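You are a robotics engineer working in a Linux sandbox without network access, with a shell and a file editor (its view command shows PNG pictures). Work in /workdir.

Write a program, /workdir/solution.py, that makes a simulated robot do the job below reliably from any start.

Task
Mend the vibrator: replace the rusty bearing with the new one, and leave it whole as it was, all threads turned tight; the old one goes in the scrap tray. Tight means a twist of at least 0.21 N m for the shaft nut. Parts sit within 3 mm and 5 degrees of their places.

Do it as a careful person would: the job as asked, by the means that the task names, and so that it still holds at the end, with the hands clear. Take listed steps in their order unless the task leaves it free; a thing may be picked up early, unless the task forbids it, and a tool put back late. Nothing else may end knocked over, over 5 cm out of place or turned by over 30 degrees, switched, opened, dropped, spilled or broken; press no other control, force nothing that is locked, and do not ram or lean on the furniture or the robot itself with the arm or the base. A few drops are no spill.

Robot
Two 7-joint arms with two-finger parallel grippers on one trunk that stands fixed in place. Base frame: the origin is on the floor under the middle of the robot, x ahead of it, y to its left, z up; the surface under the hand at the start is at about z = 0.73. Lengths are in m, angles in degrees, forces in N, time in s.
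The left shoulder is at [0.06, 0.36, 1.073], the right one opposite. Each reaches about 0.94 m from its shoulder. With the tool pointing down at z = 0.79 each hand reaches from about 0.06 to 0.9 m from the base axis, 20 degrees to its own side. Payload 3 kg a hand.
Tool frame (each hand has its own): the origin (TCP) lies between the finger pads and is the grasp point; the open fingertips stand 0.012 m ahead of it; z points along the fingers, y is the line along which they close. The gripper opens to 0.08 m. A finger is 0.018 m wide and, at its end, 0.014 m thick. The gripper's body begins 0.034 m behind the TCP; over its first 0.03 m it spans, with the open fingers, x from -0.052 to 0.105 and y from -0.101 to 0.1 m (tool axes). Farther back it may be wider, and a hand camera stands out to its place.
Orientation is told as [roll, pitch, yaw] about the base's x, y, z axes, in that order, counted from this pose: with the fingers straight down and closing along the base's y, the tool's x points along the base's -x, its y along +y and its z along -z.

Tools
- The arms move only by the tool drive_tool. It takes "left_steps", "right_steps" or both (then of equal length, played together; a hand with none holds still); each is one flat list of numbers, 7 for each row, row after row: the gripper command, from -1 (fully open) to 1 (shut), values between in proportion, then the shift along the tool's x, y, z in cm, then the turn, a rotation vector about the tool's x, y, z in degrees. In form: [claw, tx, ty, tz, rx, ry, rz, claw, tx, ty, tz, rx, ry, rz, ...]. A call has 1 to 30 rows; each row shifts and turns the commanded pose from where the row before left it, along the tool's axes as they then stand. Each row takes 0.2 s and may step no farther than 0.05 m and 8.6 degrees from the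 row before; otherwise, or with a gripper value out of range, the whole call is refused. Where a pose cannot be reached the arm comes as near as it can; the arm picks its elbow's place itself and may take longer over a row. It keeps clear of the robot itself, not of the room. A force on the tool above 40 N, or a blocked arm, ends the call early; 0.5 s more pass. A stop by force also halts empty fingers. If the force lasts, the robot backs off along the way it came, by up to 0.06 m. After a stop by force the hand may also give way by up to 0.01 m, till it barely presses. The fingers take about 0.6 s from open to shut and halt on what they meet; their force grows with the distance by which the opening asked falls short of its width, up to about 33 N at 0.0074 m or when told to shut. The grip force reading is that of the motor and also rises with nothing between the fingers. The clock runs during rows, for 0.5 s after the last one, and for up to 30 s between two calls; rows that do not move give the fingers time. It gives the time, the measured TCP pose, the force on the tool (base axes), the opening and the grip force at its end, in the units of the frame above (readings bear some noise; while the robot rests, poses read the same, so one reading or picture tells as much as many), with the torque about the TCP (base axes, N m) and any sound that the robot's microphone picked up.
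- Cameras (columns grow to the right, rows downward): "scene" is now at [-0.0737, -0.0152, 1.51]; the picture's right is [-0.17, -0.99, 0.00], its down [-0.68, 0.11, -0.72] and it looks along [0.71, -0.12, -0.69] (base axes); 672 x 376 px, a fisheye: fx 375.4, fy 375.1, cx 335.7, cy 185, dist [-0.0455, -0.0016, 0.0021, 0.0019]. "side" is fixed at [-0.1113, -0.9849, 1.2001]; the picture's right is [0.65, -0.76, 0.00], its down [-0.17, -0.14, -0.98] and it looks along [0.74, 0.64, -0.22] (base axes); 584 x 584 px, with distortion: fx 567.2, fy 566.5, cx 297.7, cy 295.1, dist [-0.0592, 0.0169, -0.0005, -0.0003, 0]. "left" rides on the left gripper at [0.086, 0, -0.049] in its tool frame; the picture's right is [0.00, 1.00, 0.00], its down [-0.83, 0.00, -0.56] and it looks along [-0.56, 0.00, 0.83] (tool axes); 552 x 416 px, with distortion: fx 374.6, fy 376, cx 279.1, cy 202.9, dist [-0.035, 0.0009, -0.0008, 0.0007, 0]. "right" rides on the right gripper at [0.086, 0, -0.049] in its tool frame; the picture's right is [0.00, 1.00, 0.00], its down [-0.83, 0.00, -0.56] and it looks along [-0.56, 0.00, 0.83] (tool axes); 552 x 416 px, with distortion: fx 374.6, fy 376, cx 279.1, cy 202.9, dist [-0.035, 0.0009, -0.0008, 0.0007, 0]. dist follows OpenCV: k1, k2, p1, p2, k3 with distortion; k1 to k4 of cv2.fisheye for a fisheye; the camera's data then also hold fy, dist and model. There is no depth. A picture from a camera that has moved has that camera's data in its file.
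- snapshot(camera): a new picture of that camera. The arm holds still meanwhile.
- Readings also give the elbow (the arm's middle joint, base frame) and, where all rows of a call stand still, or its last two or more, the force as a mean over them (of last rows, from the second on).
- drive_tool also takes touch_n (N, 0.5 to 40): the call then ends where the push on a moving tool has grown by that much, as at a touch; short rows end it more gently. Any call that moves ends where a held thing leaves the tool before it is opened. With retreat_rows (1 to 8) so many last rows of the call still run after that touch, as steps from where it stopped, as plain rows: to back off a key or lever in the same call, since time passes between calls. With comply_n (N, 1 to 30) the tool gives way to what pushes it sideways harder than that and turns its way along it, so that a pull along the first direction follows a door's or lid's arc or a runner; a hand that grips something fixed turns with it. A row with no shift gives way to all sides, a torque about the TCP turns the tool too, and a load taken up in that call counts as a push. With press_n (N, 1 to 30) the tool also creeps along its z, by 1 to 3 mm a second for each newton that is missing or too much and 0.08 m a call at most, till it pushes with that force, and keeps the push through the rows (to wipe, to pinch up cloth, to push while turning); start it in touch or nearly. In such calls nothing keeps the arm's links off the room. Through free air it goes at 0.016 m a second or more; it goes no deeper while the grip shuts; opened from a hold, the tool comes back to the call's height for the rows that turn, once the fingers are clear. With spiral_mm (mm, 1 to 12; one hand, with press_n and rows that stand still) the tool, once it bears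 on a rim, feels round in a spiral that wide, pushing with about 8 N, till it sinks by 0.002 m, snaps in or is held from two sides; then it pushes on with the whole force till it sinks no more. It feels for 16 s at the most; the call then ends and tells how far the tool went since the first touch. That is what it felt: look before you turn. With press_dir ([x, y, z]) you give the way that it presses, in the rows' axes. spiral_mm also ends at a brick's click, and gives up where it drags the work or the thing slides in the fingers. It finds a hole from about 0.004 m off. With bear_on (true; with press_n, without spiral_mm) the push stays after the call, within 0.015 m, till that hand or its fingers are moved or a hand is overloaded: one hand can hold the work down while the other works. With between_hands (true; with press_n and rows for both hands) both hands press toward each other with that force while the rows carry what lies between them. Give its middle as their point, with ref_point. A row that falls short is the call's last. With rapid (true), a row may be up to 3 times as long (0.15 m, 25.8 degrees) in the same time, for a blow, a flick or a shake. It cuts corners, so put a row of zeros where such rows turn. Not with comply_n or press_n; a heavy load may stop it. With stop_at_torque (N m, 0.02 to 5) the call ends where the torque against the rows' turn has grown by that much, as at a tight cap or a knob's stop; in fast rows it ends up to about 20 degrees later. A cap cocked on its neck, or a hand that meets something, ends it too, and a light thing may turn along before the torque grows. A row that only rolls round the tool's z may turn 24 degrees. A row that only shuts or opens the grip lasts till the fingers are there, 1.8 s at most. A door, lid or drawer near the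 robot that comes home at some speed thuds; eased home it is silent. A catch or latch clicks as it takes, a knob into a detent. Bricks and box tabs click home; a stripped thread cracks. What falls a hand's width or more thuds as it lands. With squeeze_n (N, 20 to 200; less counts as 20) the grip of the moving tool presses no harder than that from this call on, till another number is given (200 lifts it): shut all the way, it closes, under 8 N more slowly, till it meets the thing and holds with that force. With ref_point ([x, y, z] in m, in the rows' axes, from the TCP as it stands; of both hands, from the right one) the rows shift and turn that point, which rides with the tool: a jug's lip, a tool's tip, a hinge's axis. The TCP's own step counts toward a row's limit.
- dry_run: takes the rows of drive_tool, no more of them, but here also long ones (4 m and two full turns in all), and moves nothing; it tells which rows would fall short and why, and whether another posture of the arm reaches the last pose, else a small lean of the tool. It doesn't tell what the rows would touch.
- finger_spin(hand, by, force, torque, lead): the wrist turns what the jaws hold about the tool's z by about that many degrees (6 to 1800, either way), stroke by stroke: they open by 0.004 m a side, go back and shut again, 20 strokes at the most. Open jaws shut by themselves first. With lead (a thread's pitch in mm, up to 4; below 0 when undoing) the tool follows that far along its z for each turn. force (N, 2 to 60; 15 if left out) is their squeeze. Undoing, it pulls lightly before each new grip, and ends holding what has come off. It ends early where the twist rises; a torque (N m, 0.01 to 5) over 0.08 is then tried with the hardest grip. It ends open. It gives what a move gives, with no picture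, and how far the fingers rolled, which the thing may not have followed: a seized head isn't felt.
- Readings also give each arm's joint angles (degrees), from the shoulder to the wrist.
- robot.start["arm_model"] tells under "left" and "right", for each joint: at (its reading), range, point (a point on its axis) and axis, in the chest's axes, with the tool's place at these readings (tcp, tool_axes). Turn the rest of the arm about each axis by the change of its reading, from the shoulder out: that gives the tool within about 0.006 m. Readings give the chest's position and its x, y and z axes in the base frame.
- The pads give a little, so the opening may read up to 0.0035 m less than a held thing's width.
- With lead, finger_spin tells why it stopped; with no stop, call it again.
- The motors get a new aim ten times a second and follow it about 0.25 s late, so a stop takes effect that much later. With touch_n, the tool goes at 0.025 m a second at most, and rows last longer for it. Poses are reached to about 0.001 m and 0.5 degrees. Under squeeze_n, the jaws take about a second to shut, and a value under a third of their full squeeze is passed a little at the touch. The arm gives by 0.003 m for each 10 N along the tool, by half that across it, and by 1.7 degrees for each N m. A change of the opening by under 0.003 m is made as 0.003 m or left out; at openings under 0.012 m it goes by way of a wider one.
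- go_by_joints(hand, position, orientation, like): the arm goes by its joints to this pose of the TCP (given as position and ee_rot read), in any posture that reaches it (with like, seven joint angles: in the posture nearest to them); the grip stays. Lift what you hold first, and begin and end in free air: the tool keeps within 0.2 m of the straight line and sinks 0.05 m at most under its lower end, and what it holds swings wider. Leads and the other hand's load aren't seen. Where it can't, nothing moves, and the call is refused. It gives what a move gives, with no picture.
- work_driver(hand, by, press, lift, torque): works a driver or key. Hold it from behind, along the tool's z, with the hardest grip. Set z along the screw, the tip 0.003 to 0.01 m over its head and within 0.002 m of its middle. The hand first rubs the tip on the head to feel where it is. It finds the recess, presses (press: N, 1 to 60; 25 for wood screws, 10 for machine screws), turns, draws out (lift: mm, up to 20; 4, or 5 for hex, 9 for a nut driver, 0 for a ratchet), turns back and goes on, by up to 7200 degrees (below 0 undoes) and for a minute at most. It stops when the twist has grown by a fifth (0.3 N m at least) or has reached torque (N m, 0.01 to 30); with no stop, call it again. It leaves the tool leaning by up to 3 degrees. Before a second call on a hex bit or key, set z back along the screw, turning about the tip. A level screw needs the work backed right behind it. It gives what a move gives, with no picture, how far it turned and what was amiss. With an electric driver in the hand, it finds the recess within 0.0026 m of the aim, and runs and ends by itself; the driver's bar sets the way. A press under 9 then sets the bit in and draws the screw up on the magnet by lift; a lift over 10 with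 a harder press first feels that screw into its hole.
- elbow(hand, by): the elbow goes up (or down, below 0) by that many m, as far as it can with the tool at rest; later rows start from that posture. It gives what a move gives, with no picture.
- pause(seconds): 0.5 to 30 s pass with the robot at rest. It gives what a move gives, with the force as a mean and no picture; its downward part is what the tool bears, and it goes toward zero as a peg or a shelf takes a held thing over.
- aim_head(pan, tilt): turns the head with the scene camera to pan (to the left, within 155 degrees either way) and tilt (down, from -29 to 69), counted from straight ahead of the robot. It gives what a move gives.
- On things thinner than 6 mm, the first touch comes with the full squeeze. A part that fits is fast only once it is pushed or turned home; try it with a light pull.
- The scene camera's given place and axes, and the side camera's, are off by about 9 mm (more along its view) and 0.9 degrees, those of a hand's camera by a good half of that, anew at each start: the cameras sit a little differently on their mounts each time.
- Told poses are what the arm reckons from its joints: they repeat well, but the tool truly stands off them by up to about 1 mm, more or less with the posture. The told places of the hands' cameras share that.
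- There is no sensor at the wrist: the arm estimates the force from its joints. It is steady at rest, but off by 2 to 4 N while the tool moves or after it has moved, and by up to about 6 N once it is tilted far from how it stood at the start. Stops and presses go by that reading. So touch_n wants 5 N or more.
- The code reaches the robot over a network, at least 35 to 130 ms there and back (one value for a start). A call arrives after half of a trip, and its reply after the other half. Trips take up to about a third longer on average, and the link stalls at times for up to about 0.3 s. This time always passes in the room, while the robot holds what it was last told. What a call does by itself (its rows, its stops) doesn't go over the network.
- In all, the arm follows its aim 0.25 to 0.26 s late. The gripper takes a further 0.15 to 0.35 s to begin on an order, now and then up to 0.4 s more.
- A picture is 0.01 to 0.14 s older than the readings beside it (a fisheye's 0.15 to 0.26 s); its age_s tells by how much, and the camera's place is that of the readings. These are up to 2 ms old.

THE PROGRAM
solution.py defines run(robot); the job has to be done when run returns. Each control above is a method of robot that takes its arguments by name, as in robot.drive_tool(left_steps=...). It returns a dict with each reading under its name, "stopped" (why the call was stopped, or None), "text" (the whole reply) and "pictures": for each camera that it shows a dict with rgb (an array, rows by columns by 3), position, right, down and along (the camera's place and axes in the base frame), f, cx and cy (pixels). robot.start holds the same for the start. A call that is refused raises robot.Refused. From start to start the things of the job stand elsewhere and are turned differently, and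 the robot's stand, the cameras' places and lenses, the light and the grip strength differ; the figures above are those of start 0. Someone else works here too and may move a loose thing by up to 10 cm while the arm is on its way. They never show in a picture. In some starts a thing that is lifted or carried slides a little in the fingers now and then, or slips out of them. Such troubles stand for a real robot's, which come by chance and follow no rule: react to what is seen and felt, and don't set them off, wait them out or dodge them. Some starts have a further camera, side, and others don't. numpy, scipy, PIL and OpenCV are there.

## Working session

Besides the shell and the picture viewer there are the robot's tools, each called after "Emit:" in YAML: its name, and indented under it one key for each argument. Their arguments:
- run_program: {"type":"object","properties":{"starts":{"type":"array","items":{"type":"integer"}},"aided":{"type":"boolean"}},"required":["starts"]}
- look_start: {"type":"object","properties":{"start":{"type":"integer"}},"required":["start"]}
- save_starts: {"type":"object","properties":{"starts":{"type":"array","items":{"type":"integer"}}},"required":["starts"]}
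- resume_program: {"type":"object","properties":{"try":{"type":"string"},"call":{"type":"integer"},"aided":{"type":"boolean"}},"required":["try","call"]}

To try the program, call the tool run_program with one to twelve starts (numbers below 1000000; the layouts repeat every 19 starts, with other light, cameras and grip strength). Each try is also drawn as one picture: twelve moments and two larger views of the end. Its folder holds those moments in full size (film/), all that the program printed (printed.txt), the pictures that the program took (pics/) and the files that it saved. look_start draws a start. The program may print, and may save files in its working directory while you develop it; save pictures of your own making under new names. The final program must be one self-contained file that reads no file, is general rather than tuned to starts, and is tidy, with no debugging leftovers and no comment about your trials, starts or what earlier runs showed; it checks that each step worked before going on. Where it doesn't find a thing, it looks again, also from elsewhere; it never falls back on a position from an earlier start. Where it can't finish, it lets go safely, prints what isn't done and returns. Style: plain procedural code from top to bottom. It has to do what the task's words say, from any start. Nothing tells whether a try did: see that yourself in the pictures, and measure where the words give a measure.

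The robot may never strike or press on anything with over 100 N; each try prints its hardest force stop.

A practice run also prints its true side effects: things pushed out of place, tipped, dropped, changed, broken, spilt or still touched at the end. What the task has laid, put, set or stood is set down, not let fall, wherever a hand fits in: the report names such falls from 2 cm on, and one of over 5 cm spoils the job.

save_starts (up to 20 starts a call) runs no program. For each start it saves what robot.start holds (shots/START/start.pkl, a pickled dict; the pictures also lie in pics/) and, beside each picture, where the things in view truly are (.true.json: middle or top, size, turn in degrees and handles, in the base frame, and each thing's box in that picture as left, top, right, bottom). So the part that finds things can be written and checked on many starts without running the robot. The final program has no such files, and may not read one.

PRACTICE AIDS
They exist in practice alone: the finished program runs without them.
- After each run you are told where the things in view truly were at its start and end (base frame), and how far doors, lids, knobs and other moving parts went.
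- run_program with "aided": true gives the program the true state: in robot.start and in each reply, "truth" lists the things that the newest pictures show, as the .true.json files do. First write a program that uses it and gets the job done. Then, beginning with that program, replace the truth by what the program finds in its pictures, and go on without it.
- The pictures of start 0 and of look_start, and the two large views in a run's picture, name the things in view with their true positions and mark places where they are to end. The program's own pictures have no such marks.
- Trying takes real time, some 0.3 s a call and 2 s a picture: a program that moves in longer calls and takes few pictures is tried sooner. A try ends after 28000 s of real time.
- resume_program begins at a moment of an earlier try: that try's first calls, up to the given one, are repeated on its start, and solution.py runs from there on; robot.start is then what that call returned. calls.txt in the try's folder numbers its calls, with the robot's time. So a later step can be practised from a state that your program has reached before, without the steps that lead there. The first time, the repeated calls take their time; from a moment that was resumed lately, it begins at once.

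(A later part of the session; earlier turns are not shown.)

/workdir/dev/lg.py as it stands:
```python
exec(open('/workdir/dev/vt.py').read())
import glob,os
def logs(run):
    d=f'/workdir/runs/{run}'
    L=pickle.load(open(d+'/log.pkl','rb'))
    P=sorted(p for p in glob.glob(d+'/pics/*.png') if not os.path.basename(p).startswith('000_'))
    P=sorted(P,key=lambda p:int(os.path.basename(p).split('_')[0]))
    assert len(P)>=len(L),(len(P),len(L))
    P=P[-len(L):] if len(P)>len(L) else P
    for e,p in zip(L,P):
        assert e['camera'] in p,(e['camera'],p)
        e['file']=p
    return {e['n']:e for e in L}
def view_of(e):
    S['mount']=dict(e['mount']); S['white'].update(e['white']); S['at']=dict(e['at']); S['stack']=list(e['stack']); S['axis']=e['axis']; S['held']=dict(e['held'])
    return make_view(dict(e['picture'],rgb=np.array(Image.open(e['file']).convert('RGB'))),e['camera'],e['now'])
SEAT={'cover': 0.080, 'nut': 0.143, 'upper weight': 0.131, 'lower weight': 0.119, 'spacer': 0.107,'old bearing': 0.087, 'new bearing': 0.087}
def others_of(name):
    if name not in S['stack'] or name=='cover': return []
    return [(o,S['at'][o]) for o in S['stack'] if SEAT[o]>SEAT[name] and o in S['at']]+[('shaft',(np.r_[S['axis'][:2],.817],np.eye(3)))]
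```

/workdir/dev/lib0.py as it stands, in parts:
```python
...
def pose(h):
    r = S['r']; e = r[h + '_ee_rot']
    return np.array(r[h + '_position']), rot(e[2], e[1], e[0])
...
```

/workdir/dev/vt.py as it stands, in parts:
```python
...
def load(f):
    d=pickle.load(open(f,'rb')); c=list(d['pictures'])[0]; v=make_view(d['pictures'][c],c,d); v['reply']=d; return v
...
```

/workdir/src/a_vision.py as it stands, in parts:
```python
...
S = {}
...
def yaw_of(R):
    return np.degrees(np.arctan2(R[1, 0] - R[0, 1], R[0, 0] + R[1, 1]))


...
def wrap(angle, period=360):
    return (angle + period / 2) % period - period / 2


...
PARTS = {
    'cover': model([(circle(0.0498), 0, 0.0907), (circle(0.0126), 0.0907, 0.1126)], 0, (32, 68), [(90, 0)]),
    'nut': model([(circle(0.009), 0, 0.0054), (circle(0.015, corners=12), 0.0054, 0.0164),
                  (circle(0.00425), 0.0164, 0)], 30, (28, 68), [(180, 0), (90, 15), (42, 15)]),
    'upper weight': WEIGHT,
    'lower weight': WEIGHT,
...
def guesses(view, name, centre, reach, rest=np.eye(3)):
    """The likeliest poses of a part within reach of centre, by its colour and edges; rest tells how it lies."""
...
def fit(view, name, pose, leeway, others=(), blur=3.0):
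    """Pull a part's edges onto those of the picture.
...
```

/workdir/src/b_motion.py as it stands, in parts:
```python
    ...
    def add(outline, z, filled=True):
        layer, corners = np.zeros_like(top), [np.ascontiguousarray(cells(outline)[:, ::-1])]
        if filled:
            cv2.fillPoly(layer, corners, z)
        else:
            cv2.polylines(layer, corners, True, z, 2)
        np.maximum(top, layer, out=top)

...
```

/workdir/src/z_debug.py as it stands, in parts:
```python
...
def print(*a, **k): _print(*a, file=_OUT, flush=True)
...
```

View /tmp/m.png

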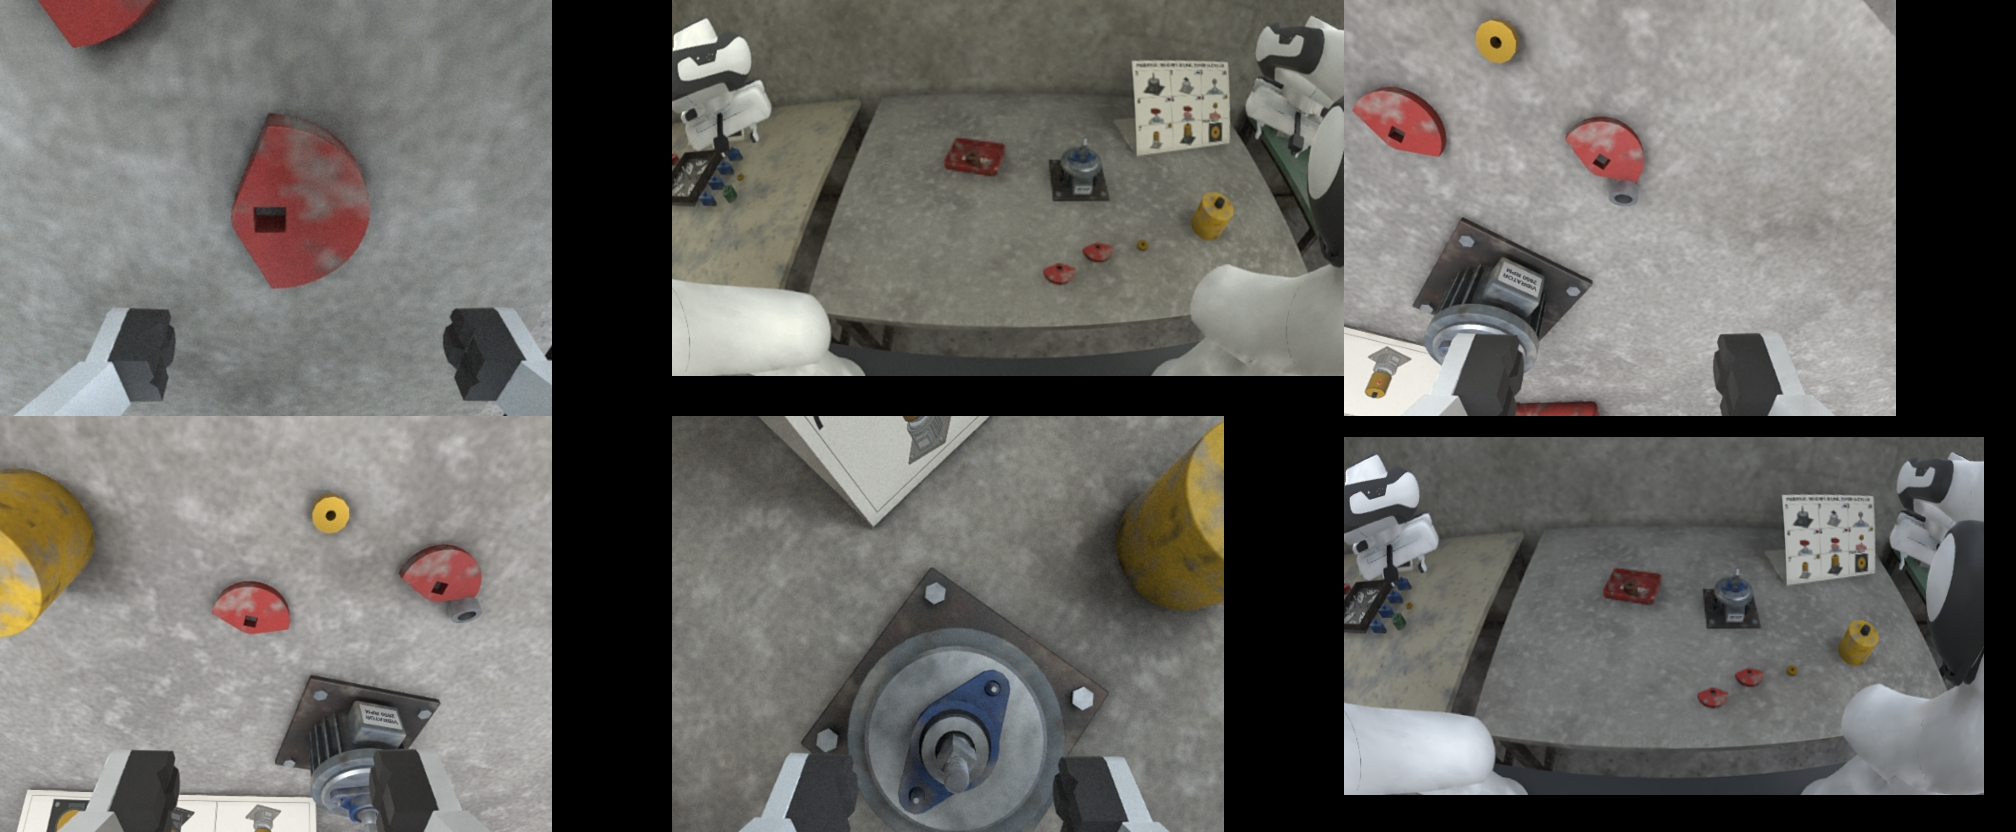

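```bash
cd /workdir; cat > /tmp/b.py <<'E'
exec(open('/workdir/dev/lg.py').read())
import json
for st in (0,1,2,4,5,6,7,8,9,10,11):
    L=logs(f'021_start{st}')
    tr=[t for t in json.load(open(f'/workdir/shots/{st}/pics/000_scene.true.json'))['things'] ] if False else None
    ents=[e for e in L.values() if e['finds']]
    cov=[e for e in ents if e['finds'][0][0]=='cover'][:2]
    dz=[]
    for e in cov:
        v=view_of(e); pose=e['finds'][0][3][0][0]
        p,q=fit(v,'cover',pose,[3,3,3,0,0,0]); dz.append(p[0][2]-pose[0][2])
    ax=np.round(cov[0]['finds'][0][3][0][0][0][:2]*100)/100
    print('start',st,'cover dz',np.round(np.array(dz)*1000,2))
    seen=set()
    for e in ents:
        if e['who'][1] not in('lift_off','note_weights'): continue
        for name,centre,reach,out,fallen in e['finds']:
            if (name,e['who'][1]) in seen: continue
            seen.add((name,e['who'][1]))
            row=[]
            for corr,lee in ((0,0),(0,1.5),(dz[0],0.3),(dz[0],1.0)):
                v=view_of(e); v['eye']=v['eye']+v['tool'][1][:,2]*corr
                c=np.r_[ax,.73+SEAT[name]]
                gs=[g for g,_ in guesses(v,name,c,0.006)]
                if name in S['at']: gs.append(S['at'][name])
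                fs=[fit(v,name,g,[3,3,lee,0,0,4 if PARTS[name]['period'] else 0],others_of(name)) for g in gs]
                p,q=max(fs,key=lambda f:f[1])
                d=(p[0]-c)*1000
                row.append(f'{d[0]:5.1f}{d[1]:5.1f}{d[2]:5.1f} y{wrap(yaw_of(p[1]),180) if "weight" in name else 0:5.1f} q{q:.2f}')
            print(f'  {name[:9]:9} {e["who"][1][:4]}',' | '.join(row))
E
python /tmp/b.py
```

```text
start 0 cover dz [-0.1  -0.14]
  cover     lift  -0.2  0.4  0.0 y  0.0 q0.78 |  -0.1  0.4 -0.1 y  0.0 q0.79 |  -0.1  0.4 -0.0 y  0.0 q0.79 |  -0.1  0.4 -0.0 y  0.0 q0.79
  nut       note  -0.2  0.5  0.0 y  0.0 q0.86 |   0.1  0.5 -0.3 y  0.0 q0.87 |  -0.0  0.4 -0.1 y  0.0 q0.87 |   0.1  0.4 -0.2 y  0.0 q0.87
  upper wei note   0.1  0.3  0.0 y  0.2 q0.58 |   0.5  0.4 -0.8 y  0.2 q0.67 |   0.3  0.4 -0.3 y  0.2 q0.60 |   0.4  0.4 -0.6 y  0.2 q0.60
  nut       lift  -0.3  0.3  0.0 y  0.0 q0.82 |  -0.2  0.3 -0.1 y  0.0 q0.82 |  -0.2  0.3  0.0 y  0.0 q0.82 |  -0.2  0.3  0.0 y  0.0 q0.82
  upper wei lift  -0.2 -0.3  0.0 y -0.0 q0.58 |  -0.3  0.5 -0.8 y -0.5 q0.65 |  -0.3  0.3 -0.4 y  5.5 q0.67 |  -0.3  0.4 -0.6 y  5.7 q0.67
  lower wei lift  -0.3  0.5  0.0 y  0.2 q0.68 |  -0.4  1.0 -0.8 y  0.5 q0.76 |  -0.3  0.8 -0.5 y  0.4 q0.76 |  -0.4  1.0 -0.7 y  0.5 q0.76
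  spacer    lift  -0.2  0.2  0.0 y  0.0 q0.94 |  -0.1  0.2  0.1 y  0.0 q0.94 |  -0.2  0.2  0.1 y  0.0 q0.94 |  -0.2  0.2  0.2 y  0.0 q0.94
  old beari lift  -0.2  0.3  0.0 y  0.0 q0.79 |  -0.2  0.3 -0.2 y  0.0 q0.79 |  -0.2  0.4 -0.1 y  0.0 q0.79 |  -0.2  0.4 -0.1 y  0.0 q0.79
start 1 cover dz [-1.47 -1.65]
  cover     lift  -0.2  0.2  0.0 y  0.0 q0.61 |  -0.1  0.2 -1.6 y  0.0 q0.71 |  -0.1  0.2 -0.1 y  0.0 q0.71 |  -0.1  0.2 -0.2 y  0.0 q0.71
  nut       note  -0.7  0.3  0.0 y  0.0 q0.72 |   0.4  0.3 -1.5 y  0.0 q0.81 |   0.4  0.3 -0.0 y  0.0 q0.79 |   0.4  0.3 -0.0 y  0.0 q0.79
  upper wei note   0.3  0.1  0.0 y  2.7 q0.44 |   0.8  0.2 -1.9 y  0.2 q0.63 |   0.7  0.2 -0.3 y  0.2 q0.56 |   0.8  0.2 -0.4 y  0.2 q0.56
  nut       lift  -2.3 -0.0  0.0 y  0.0 q0.53 |  -0.1  0.2 -1.6 y  0.0 q0.68 |  -0.2  0.2 -0.1 y  0.0 q0.68 |  -0.1  0.2 -0.2 y  0.0 q0.68
  upper wei lift   1.1 -2.0  0.0 y -0.0 q0.44 |  -0.1  0.5 -1.8 y  5.8 q0.57 |  -0.1  0.5 -0.3 y  6.2 q0.57 |  -0.1  0.5 -0.3 y  6.3 q0.56
  lower wei lift   0.4 -0.7  0.0 y -0.6 q0.55 |   0.1  1.0 -2.1 y  0.8 q0.64 |   0.1  0.9 -0.4 y  0.7 q0.64 |   0.1  1.0 -0.6 y  0.8 q0.64
  spacer    lift   0.2  0.0  0.0 y  0.0 q0.87 |   0.2  0.1 -0.6 y  0.0 q0.88 |  -0.4  1.0  0.1 y  0.0 q0.88 |  -0.4  1.0  0.4 y  0.0 q0.88
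  old beari lift   0.2  0.2  0.0 y  0.0 q0.64 |   0.1  0.3 -1.9 y  0.0 q0.71 |  -0.4  1.1 -0.4 y  0.0 q0.71 |  -0.4  1.1 -0.8 y  0.0 q0.71
start 2 cover dz [-0.32  0.13]
  cover     lift  -0.2 -0.3  0.0 y  0.0 q0.69 |  -0.2 -0.3  0.1 y  0.0 q0.71 |  -0.2 -0.3  0.3 y  0.0 q0.70 |  -0.2 -0.3  0.4 y  0.0 q0.71
  nut       note  -0.0 -0.5  0.0 y  0.0 q0.84 |   0.2 -0.5 -0.3 y  0.0 q0.85 |   0.2 -0.5  0.0 y  0.0 q0.85 |   0.2 -0.5  0.0 y  0.0 q0.85
  upper wei note   0.3 -0.6  0.0 y  0.4 q0.58 |   0.6 -0.6 -0.6 y  0.3 q0.67 |   0.5 -0.6 -0.2 y  0.3 q0.60 |   0.6 -0.6 -0.3 y  0.3 q0.60
  nut       lift  -0.5 -0.1  0.0 y  0.0 q0.70 |   0.1 -0.1 -0.5 y  0.0 q0.72 |   0.1 -0.1 -0.1 y  0.0 q0.72 |   0.1 -0.1 -0.1 y  0.0 q0.72
  upper wei lift   0.1 -0.9  0.0 y  6.4 q0.64 |   0.1 -0.6 -0.3 y  6.6 q0.66 |   0.1 -0.6  0.0 y  0.4 q0.64 |   0.1 -0.6  0.0 y  0.4 q0.64
  lower wei lift  -0.0 -0.0  0.0 y  0.6 q0.68 |  -0.0  0.2 -0.4 y  0.8 q0.69 |  -0.0  0.2 -0.0 y  0.8 q0.69 |  -0.0  0.2 -0.0 y  0.8 q0.69
  spacer    lift   0.0 -0.5  0.0 y  0.0 q0.93 |   0.1 -0.6  0.7 y  0.0 q0.94 |  -0.1 -0.4  0.3 y  0.0 q0.93 |  -0.1 -0.4  0.7 y  0.0 q0.94
  old beari lift  -0.3 -0.6  0.0 y  0.0 q0.76 |  -0.3 -0.6 -0.3 y  0.0 q0.77 |  -0.4 -0.4 -0.0 y  0.0 q0.77 |  -0.4 -0.4 -0.1 y  0.0 q0.77
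start 4 cover dz [-0.09  0.14]
  cover     lift  -0.1  0.2  0.0 y  0.0 q0.67 |  -0.1  0.2  0.1 y  0.0 q0.68 |  -0.1  0.2  0.2 y  0.0 q0.68 |  -0.1  0.2  0.2 y  0.0 q0.68
  nut       note  -0.2  0.3  0.0 y  0.0 q0.79 |   0.2  0.3 -0.4 y  0.0 q0.80 |   0.0  0.3 -0.1 y  0.0 q0.80 |   0.2  0.3 -0.3 y  0.0 q0.80
  upper wei note   0.1  0.2  0.0 y  0.0 q0.53 |   0.4  0.2 -0.7 y  0.1 q0.62 |   0.3  0.2 -0.3 y  0.1 q0.55 |   0.4  0.2 -0.6 y  0.1 q0.56
  nut       lift  -0.0  0.4  0.0 y  0.0 q0.76 |  -0.0  0.4 -0.0 y  0.0 q0.76 |   0.0  0.4  0.1 y  0.0 q0.76 |  -0.0  0.4  0.1 y  0.0 q0.76
  upper wei lift  -0.1  0.1  0.0 y  0.3 q0.60 |  -0.1  0.2 -0.2 y  0.4 q0.61 |  -0.1  0.2 -0.1 y  0.4 q0.61 |  -0.1  0.2 -0.1 y  0.4 q0.61
  lower wei lift   0.2  0.7  0.0 y  0.2 q0.69 |   0.2  0.8 -0.2 y  0.3 q0.70 |   0.2  0.8 -0.1 y  0.3 q0.71 |   0.2  0.8 -0.2 y  0.3 q0.70
  spacer    lift  -0.3  0.1  0.0 y  0.0 q0.92 |  -0.2  0.1  0.6 y  0.0 q0.93 |  -0.3  0.1  0.2 y  0.0 q0.93 |  -0.3  0.1  0.6 y  0.0 q0.93
  old beari lift  -0.7 -0.4  0.0 y  0.0 q0.70 |  -0.7 -0.3 -0.3 y  0.0 q0.71 |  -0.7 -0.3 -0.1 y  0.0 q0.71 |  -0.7 -0.3 -0.2 y  0.0 q0.71
start 5 cover dz [ 0.07 -0.21]
  cover     lift  -0.1  0.0  0.0 y  0.0 q0.65 |  -0.1  0.0 -0.2 y  0.0 q0.67 |  -0.1  0.0 -0.2 y  0.0 q0.67 |  -0.1  0.0 -0.3 y  0.0 q0.67
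  nut       note  -0.3  0.4  0.0 y  0.0 q0.83 |  -0.1  0.4 -0.2 y  0.0 q0.83 |  -0.2  0.4 -0.1 y  0.0 q0.83 |  -0.1  0.4 -0.3 y  0.0 q0.83
  upper wei note  -0.1  0.3  0.0 y -0.4 q0.53 |   0.2  0.3 -0.6 y -0.4 q0.57 |   0.0  0.3 -0.3 y -0.4 q0.54 |   0.2  0.3 -0.6 y -0.4 q0.58
  nut       lift  -0.4  0.0  0.0 y  0.0 q0.80 |  -0.3  0.1 -0.1 y  0.0 q0.80 |  -0.3  0.1 -0.2 y  0.0 q0.80 |  -0.3  0.1 -0.2 y  0.0 q0.80
  upper wei lift   0.2 -0.5  0.0 y  8.6 q0.56 |   0.1 -0.2 -0.3 y  9.0 q0.59 |   0.1 -0.3 -0.3 y  8.9 q0.58 |   0.1 -0.2 -0.4 y  9.0 q0.59
  lower wei lift   0.1 -0.0  0.0 y -0.6 q0.60 |  -0.1  0.5 -0.6 y -0.1 q0.65 |  -0.0  0.3 -0.5 y -0.2 q0.64 |  -0.1  0.5 -0.6 y -0.1 q0.65
  spacer    lift  -0.4 -0.2  0.0 y  0.0 q0.90 |  -0.3 -0.3  0.8 y  0.0 q0.92 |  -0.4 -0.3  0.3 y  0.0 q0.91 |  -0.3 -0.3  0.7 y  0.0 q0.92
  old beari lift   0.2  0.1  0.0 y  0.0 q0.72 |   0.2  0.1 -0.6 y  0.0 q0.73 |   0.2  0.1 -0.3 y  0.0 q0.73 |   0.2  0.1 -0.6 y  0.0 q0.73
start 6 cover dz [-0.22  0.04]
  cover     lift  -0.3 -0.3  0.0 y  0.0 q0.77 |  -0.3 -0.3  0.0 y  0.0 q0.77 |  -0.3 -0.3  0.2 y  0.0 q0.77 |  -0.3 -0.3  0.3 y  0.0 q0.77
  nut       note  -0.6 -0.2  0.0 y  0.0 q0.87 |  -0.3 -0.2 -0.4 y  0.0 q0.88 |  -0.4 -0.2 -0.1 y  0.0 q0.87 |  -0.3 -0.2 -0.1 y  0.0 q0.87
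  upper wei note  -0.4 -0.3  0.0 y  0.1 q0.59 |  -0.1 -0.3 -0.6 y  0.1 q0.61 |  -0.2 -0.3 -0.2 y  0.1 q0.61 |  -0.1 -0.3 -0.3 y  0.1 q0.62
  nut       lift   0.0 -0.0  0.0 y  0.0 q0.77 |  -0.1 -0.0  0.1 y  0.0 q0.77 |   0.0 -0.0  0.2 y  0.0 q0.77 |  -0.1 -0.0  0.3 y  0.0 q0.77
  upper wei lift   0.0  0.0  0.0 y  0.2 q0.65 |   0.0  0.2 -0.2 y  0.3 q0.66 |   0.1  0.2  0.0 y  0.3 q0.66 |   0.1  0.2  0.0 y  0.3 q0.66
  lower wei lift  -0.1  0.5  0.0 y  0.6 q0.74 |  -0.1  0.5 -0.1 y  0.6 q0.74 |  -0.1  0.6  0.1 y  0.6 q0.75 |  -0.1  0.5  0.1 y  0.6 q0.75
  spacer    lift  -0.2  0.2  0.0 y  0.0 q0.93 |  -0.1  0.1  0.5 y  0.0 q0.93 |  -0.3  0.3  0.2 y  0.0 q0.93 |  -0.2  0.2  0.6 y  0.0 q0.93
  old beari lift  -0.3  0.1  0.0 y  0.0 q0.76 |  -0.3  0.1 -0.2 y  0.0 q0.76 |  -0.4  0.2 -0.0 y  0.0 q0.76 |  -0.4  0.2 -0.0 y  0.0 q0.76
start 7 cover dz [-0.32 -0.07]
  cover     lift  -0.3 -0.1  0.0 y  0.0 q0.71 |  -0.3 -0.1 -0.1 y  0.0 q0.71 |  -0.3 -0.1  0.2 y  0.0 q0.71 |  -0.3 -0.1  0.2 y  0.0 q0.71
  nut       note  -0.2  0.0  0.0 y  0.0 q0.79 |  -0.1  0.0 -0.2 y  0.0 q0.79 |  -0.0  0.0  0.1 y  0.0 q0.79 |  -0.1  0.0  0.1 y  0.0 q0.79
  upper wei note  -0.0 -0.0  0.0 y  0.0 q0.52 |   0.2 -0.0 -0.4 y  0.0 q0.52 |   0.1 -0.0 -0.0 y  0.0 q0.52 |   0.2 -0.0 -0.1 y  0.0 q0.52
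  nut       lift  -0.7  0.1  0.0 y  0.0 q0.69 |  -0.4  0.1 -0.3 y  0.0 q0.69 |  -0.4  0.1  0.1 y  0.0 q0.69 |  -0.4  0.1  0.0 y  0.0 q0.69
  upper wei lift   0.1  0.3  0.0 y  0.5 q0.47 |   0.2  0.6 -0.3 y  0.6 q0.48 |   0.3  0.8  0.0 y  6.4 q0.51 |   0.2  0.7  0.1 y  6.3 q0.51
  lower wei lift   0.2  0.7  0.0 y  0.6 q0.55 |   0.3  0.9 -0.5 y  0.6 q0.57 |   0.3  0.9 -0.1 y  0.6 q0.57 |   0.3  0.9 -0.1 y  0.6 q0.57
  spacer    lift   0.0  0.3  0.0 y  0.0 q0.86 |   0.1  0.2  0.8 y  0.0 q0.88 |  -0.1  0.4  0.4 y  0.0 q0.87 |  -0.0  0.4  0.9 y  0.0 q0.88
  old beari lift   0.3  0.3  0.0 y  0.0 q0.68 |   0.3  0.4 -0.4 y  0.0 q0.69 |   0.2  0.5 -0.1 y  0.0 q0.69 |   0.2  0.5 -0.2 y  0.0 q0.69
start 8 cover dz [-1.72 -1.58]
  cover     lift  -0.4  0.6  0.0 y  0.0 q0.58 |  -0.0  0.6 -1.6 y  0.0 q0.72 |  -0.0  0.6  0.1 y  0.0 q0.71 |  -0.0  0.6  0.1 y  0.0 q0.71
  nut       note  -1.4  0.7  0.0 y  0.0 q0.70 |  -0.0  0.8 -1.7 y  0.0 q0.80 |   0.0  0.8 -0.0 y  0.0 q0.79 |   0.0  0.8 -0.1 y  0.0 q0.79
  upper wei note  -0.3  0.7  0.0 y -3.5 q0.50 |   0.2  0.7 -2.0 y -0.5 q0.64 |   0.2  0.7 -0.2 y -0.5 q0.58 |   0.3  0.7 -0.3 y -0.5 q0.58
  nut       lift  -2.4  0.7  0.0 y  0.0 q0.55 |  -0.1  0.5 -1.7 y  0.0 q0.69 |  -0.0  0.5 -0.0 y  0.0 q0.69 |  -0.0  0.5 -0.1 y  0.0 q0.69
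  upper wei lift   0.5  0.1  0.0 y  1.0 q0.50 |   0.5  0.3 -1.1 y  1.0 q0.61 |   0.5  0.5  0.4 y  2.3 q0.60 |   0.5  0.4  0.5 y  2.3 q0.60
  lower wei lift   0.3 -0.3  0.0 y -1.1 q0.55 |   0.2  1.2 -1.7 y  0.2 q0.65 |   0.2  1.3 -0.0 y  0.3 q0.65 |   0.2  1.3 -0.0 y  0.3 q0.65
  spacer    lift   0.4  0.2  0.0 y  0.0 q0.85 |   0.3  0.3 -0.7 y  0.0 q0.87 |  -0.4  1.2  0.2 y  0.0 q0.87 |  -0.4  1.2  0.4 y  0.0 q0.87
  old beari lift   0.2  0.3  0.0 y  0.0 q0.60 |   0.1  0.5 -2.1 y  0.0 q0.70 |  -0.6  1.4 -0.4 y  0.0 q0.69 |  -0.6  1.4 -0.8 y  0.0 q0.70
start 9 cover dz [-0.09  0.09]
  cover     lift  -0.5 -0.1  0.0 y  0.0 q0.74 |  -0.5 -0.1  0.1 y  0.0 q0.74 |  -0.5 -0.1  0.2 y  0.0 q0.74 |  -0.5 -0.1  0.2 y  0.0 q0.74
  nut       note  -0.4 -0.3  0.0 y  0.0 q0.85 |  -0.3 -0.3 -0.1 y  0.0 q0.85 |  -0.3 -0.3 -0.0 y  0.0 q0.85 |  -0.3 -0.3 -0.1 y  0.0 q0.85
  upper wei note  -0.2 -0.4  0.0 y -0.1 q0.56 |   0.1 -0.3 -0.6 y -0.1 q0.58 |  -0.0 -0.3 -0.2 y -0.1 q0.58 |   0.1 -0.3 -0.5 y -0.1 q0.58
  nut       lift  -0.7 -0.3  0.0 y  0.0 q0.76 |  -0.7 -0.3 -0.0 y  0.0 q0.76 |  -0.6 -0.3  0.1 y  0.0 q0.76 |  -0.7 -0.3  0.1 y  0.0 q0.76
  upper wei lift  -0.0 -0.1  0.0 y  0.5 q0.62 |  -0.0 -0.1  0.0 y  0.5 q0.62 |  -0.0 -0.1  0.1 y  0.5 q0.62 |  -0.0 -0.1  0.1 y  0.5 q0.62
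  lower wei lift   0.2  0.2  0.0 y  0.5 q0.67 |   0.2  0.4 -0.2 y  0.6 q0.68 |   0.2  0.4 -0.1 y  0.6 q0.68 |   0.2  0.4 -0.2 y  0.6 q0.68
  spacer    lift  -0.0 -0.1  0.0 y  0.0 q0.88 |   0.1 -0.2  1.0 y  0.0 q0.91 |  -0.0 -0.0  0.4 y  0.0 q0.90 |   0.0 -0.1  1.0 y  0.0 q0.91
  old beari lift   0.2  0.3  0.0 y  0.0 q0.73 |   0.2  0.3 -0.1 y  0.0 q0.73 |   0.2  0.3 -0.0 y  0.0 q0.73 |   0.2  0.3 -0.0 y  0.0 q0.73
start 10 cover dz [-0.99 -0.47]
  cover     lift  -0.8  0.1  0.0 y  0.0 q0.71 |  -0.7  0.2 -0.5 y  0.0 q0.75 |  -0.6  0.2  0.4 y  0.0 q0.75 |  -0.7  0.2  0.5 y  0.0 q0.75
  nut       note  -1.3 -0.0  0.0 y  0.0 q0.87 |  -0.7 -0.0 -0.8 y  0.0 q0.90 |  -0.6 -0.0  0.0 y  0.0 q0.90 |  -0.7 -0.0  0.1 y  0.0 q0.90
  upper wei note  -0.6 -0.1  0.0 y  2.0 q0.54 |  -0.3 -0.1 -1.3 y  0.1 q0.68 |  -0.3 -0.1 -0.2 y  0.1 q0.60 |  -0.2 -0.1 -0.4 y  0.1 q0.60
  nut       lift  -2.0  0.1  0.0 y  0.0 q0.79 |  -1.0  0.1 -0.8 y  0.0 q0.88 |  -0.9  0.1  0.2 y  0.0 q0.88 |  -0.9  0.1  0.2 y  0.0 q0.88
  upper wei lift  -1.1 -0.2  0.0 y  2.7 q0.58 |  -1.1  0.5 -0.9 y  0.3 q0.67 |  -1.1  0.6  0.1 y  0.3 q0.67 |  -1.1  0.5  0.2 y  0.3 q0.67
  lower wei lift  -1.3  0.6  0.0 y  0.1 q0.71 |  -1.2  1.1 -0.8 y  0.3 q0.79 |  -1.2  1.1  0.2 y  0.3 q0.79 |  -1.2  1.1  0.2 y  0.3 q0.79
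  spacer    lift  -1.0 -0.0  0.0 y  0.0 q0.94 |  -1.0 -0.0 -0.1 y  0.0 q0.94 |  -1.4  0.6  0.3 y  0.0 q0.94 |  -1.4  0.5  0.6 y  0.0 q0.94
  old beari lift  -1.4 -0.2  0.0 y  0.0 q0.78 |  -1.4 -0.2 -0.7 y  0.0 q0.81 |  -1.8  0.3 -0.0 y  0.0 q0.80 |  -1.8  0.3 -0.0 y  0.0 q0.80
start 11 cover dz [-1.05 -0.63]
  cover     lift  -0.1  0.2  0.0 y  0.0 q0.68 |  -0.0  0.1 -0.6 y  0.0 q0.71 |  -0.0  0.2  0.3 y  0.0 q0.70 |  -0.0  0.2  0.4 y  0.0 q0.71
  nut       note  -0.6  0.2  0.0 y  0.0 q0.82 |  -0.1  0.2 -0.7 y  0.0 q0.84 |   0.1  0.2  0.2 y  0.0 q0.84 |  -0.1  0.2  0.3 y  0.0 q0.84
  upper wei note  -0.1  0.2  0.0 y  0.5 q0.51 |   0.3  0.2 -1.1 y -0.0 q0.65 |   0.3  0.2 -0.0 y -0.0 q0.58 |   0.3  0.2 -0.1 y -0.0 q0.58
  nut       lift  -1.1  0.4  0.0 y  0.0 q0.65 |  -0.2  0.4 -0.6 y  0.0 q0.70 |  -0.0  0.4  0.3 y  0.0 q0.70 |  -0.2  0.4  0.4 y  0.0 q0.70
  upper wei lift  -0.1  0.8  0.0 y  6.8 q0.55 |  -0.2  0.6 -0.5 y  0.3 q0.56 |  -0.2  0.7  0.3 y  0.4 q0.56 |  -0.1  1.2  0.6 y  7.1 q0.57
  lower wei lift  -0.0  0.8  0.0 y  0.2 q0.64 |  -0.1  1.2 -0.4 y  0.5 q0.66 |  -0.1  1.3  0.4 y  0.6 q0.65 |  -0.1  1.2  0.6 y  0.5 q0.66
  spacer    lift   0.2 -0.0  0.0 y  0.0 q0.89 |   0.2 -0.0 -0.0 y  0.0 q0.89 |  -0.3  0.6  0.3 y  0.0 q0.89 |  -0.2  0.6  0.7 y  0.0 q0.89
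  old beari lift   0.1  0.2  0.0 y  0.0 q0.69 |   0.1  0.3 -0.9 y  0.0 q0.71 |  -0.3  0.9 -0.1 y  0.0 q0.71 |  -0.3  0.9 -0.1 y  0.0 q0.71
```

```bash
cd /workdir; grep -H "held " runs/021_start*/trace.txt runs/02[0]*/trace.txt runs/019*/trace.txt 2>/dev/null | grep change | sed 's/runs.//; s/.trace.txt: *held//' | awk -F'change' '{split($1,a,"["); print a[1], $2}' | awk '{ if ($NF>0.8) print }' | head -30; echo; grep -B6 -A3 "^COVER" runs/021_start2/trace.txt | cut -c1-220; python - <<'E'
import json,glob
for s in range(19):
    f=glob.glob(f'/workdir/shots/{s}/pics/*scene.true.json')[0]
    d=json.load(open(f)); d=d if isinstance(d,list) else d.get('things',d)
    print(s,[(t['name'][:8],t.get('centre',t.get('top')),t.get('yaw')) for t in d if t['name'] in('new bearing','scrap tray','leaflet')])
E
```

```text
021_start8 lower weight   [0.1, -0.8, -1.3] yaw 0.6 tilt 1.1
021_start8 upper weight   [-0.2, -1.0, -1.3] yaw 0.6 tilt 1.1

#363 [698] follow<move<settle<thread_on r n=2  p [0.7775, -0.0991, 1.0035] e [0.3, 0.1, 1.4] F [-0.1, -2.3, -3.0] Mz 0.23 o 0.025 g 39.7 
#364 [700] follow<move<settle<thread_on r n=2  p [0.7789, -0.1, 1.0031] e [0.3, 0.1, 1.4] F [0.5, -1.7, -2.8] Mz 0.07 o 0.025 g 39.3 
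#365 [700] follow<move<settle<thread_on r n=2  p [0.78, -0.1011, 1.003] e [0.3, 0.1, 1.4] F [2.1, -1.8, -2.3] Mz -0.15 o 0.025 g 38.9 
#366 [707] follow<move<feel<thread_on r n=30 {'touch_n': 7} p [0.7796, -0.1004, 0.9184] e [0.2, 0.1, 1.4] F [0.7, -0.8, 2.2] Mz 0.02 o 0.025 g 39.2 
#367 [708] follow<move<feel<thread_on r n=2 {'touch_n': 7} p [0.7796, -0.1005, 0.9185] e [0.2, 0.1, 1.4] F [1.1, -0.9, -1.6] Mz 0.09 o 0.025 g 38.7 TOUCH row 2 
#368 [711] follow<move<feel<put_on r n=12 {'touch_n': 36} p [0.78, -0.1004, 0.9172] e [0.2, -0.4, 1.4] F [-5.5, -4.4, 21.4] Mz 0.01 o 0.025 g 39.6  heard: snap
COVER ['snap'] -4.461808186262406e-05
#369 [713] jaws<let_go<put_on<persist r n=2  p [0.78, -0.1004, 0.9173] e [0.2, -0.4, 1.4] F [1.3, -0.8, 1.1] Mz -0.02 o 0.05 g 0.1 
#370 [714] follow<move<put_on<persist r n=3  p [0.7796, -0.1004, 0.947] e [0.2, 0.1, 1.4] F [0.8, -2.4, -0.7] Mz -0.15 o 0.05 g 0.1 
#371 [714] look<put_on<persist<run PIC right
0 [('new bear', [0.436, -0.072, 0.74], -19.0), ('scrap tr', [0.778, 0.143, 0.734], -102.0)]
1 [('new bear', [0.78, 0.12, 0.74], 162.0), ('scrap tr', [0.753, 0.285, 0.734], -86.0)]
2 [('new bear', [0.627, 0.072, 0.74], 32.0), ('scrap tr', [0.827, 0.173, 0.734], -60.0)]
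3 [('new bear', [0.567, 0.204, 0.74], -171.0), ('scrap tr', [0.725, 0.236, 0.734], -51.0)]
4 [('new bear', [0.586, 0.316, 0.74], 173.0), ('scrap tr', [0.922, 0.176, 0.734], -68.0)]
5 [('new bear', [0.58, -0.027, 0.74], 153.0), ('scrap tr', [0.765, 0.1, 0.734], -102.0), ('scrap tr', [0.765, 0.1, 0.745], -102.0)]
6 [('new bear', [0.553, 0.088, 0.74], -109.0), ('scrap tr', [0.917, 0.103, 0.734], -51.0)]
7 [('new bear', [0.594, -0.046, 0.74], 163.0), ('scrap tr', [0.726, 0.136, 0.734], -43.0)]
8 [('new bear', [0.528, 0.04, 0.74], 17.0), ('scrap tr', [0.842, 0.034, 0.734], -70.0)]
9 [('new bear', [0.472, 0.048, 0.74], 107.0), ('scrap tr', [0.75, 0.217, 0.734], -65.0), ('scrap tr', [0.75, 0.217, 0.745], -65.0)]
10 [('new bear', [0.689, 0.102, 0.74], 103.0), ('scrap tr', [0.835, 0.18, 0.734], -73.0)]
11 [('new bear', [0.611, 0.043, 0.74], 107.0), ('scrap tr', [0.822, 0.12, 0.734], -110.0)]
12 [('new bear', [0.619, 0.141, 0.74], -24.0), ('scrap tr', [0.903, 0.249, 0.734], -109.0)]
13 [('new bear', [0.526, -0.157, 0.74], 171.0), ('scrap tr', [0.756, 0.135, 0.734], 8.0)]
14 [('new bear', [0.626, 0.087, 0.74], -18.0), ('scrap tr', [0.78, 0.068, 0.734], -89.0)]
15 [('new bear', [0.602, -0.069, 0.74], 98.0), ('scrap tr', [0.772, 0.102, 0.734], -66.0)]
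16 [('new bear', [0.463, 0.017, 0.74], -23.0), ('scrap tr', [0.801, 0.123, 0.734], 85.0)]
17 [('new bear', [0.549, 0.228, 0.74], 84.0), ('scrap tr', [0.94, 0.226, 0.734], -87.0), ('leaflet', [0.879, -0.207, 0.863], -74.0)]
18 [('new bear', [0.55, 0.001, 0.74], 73.0), ('scrap tr', [0.753, 0.132, 0.734], -23.0)]
```

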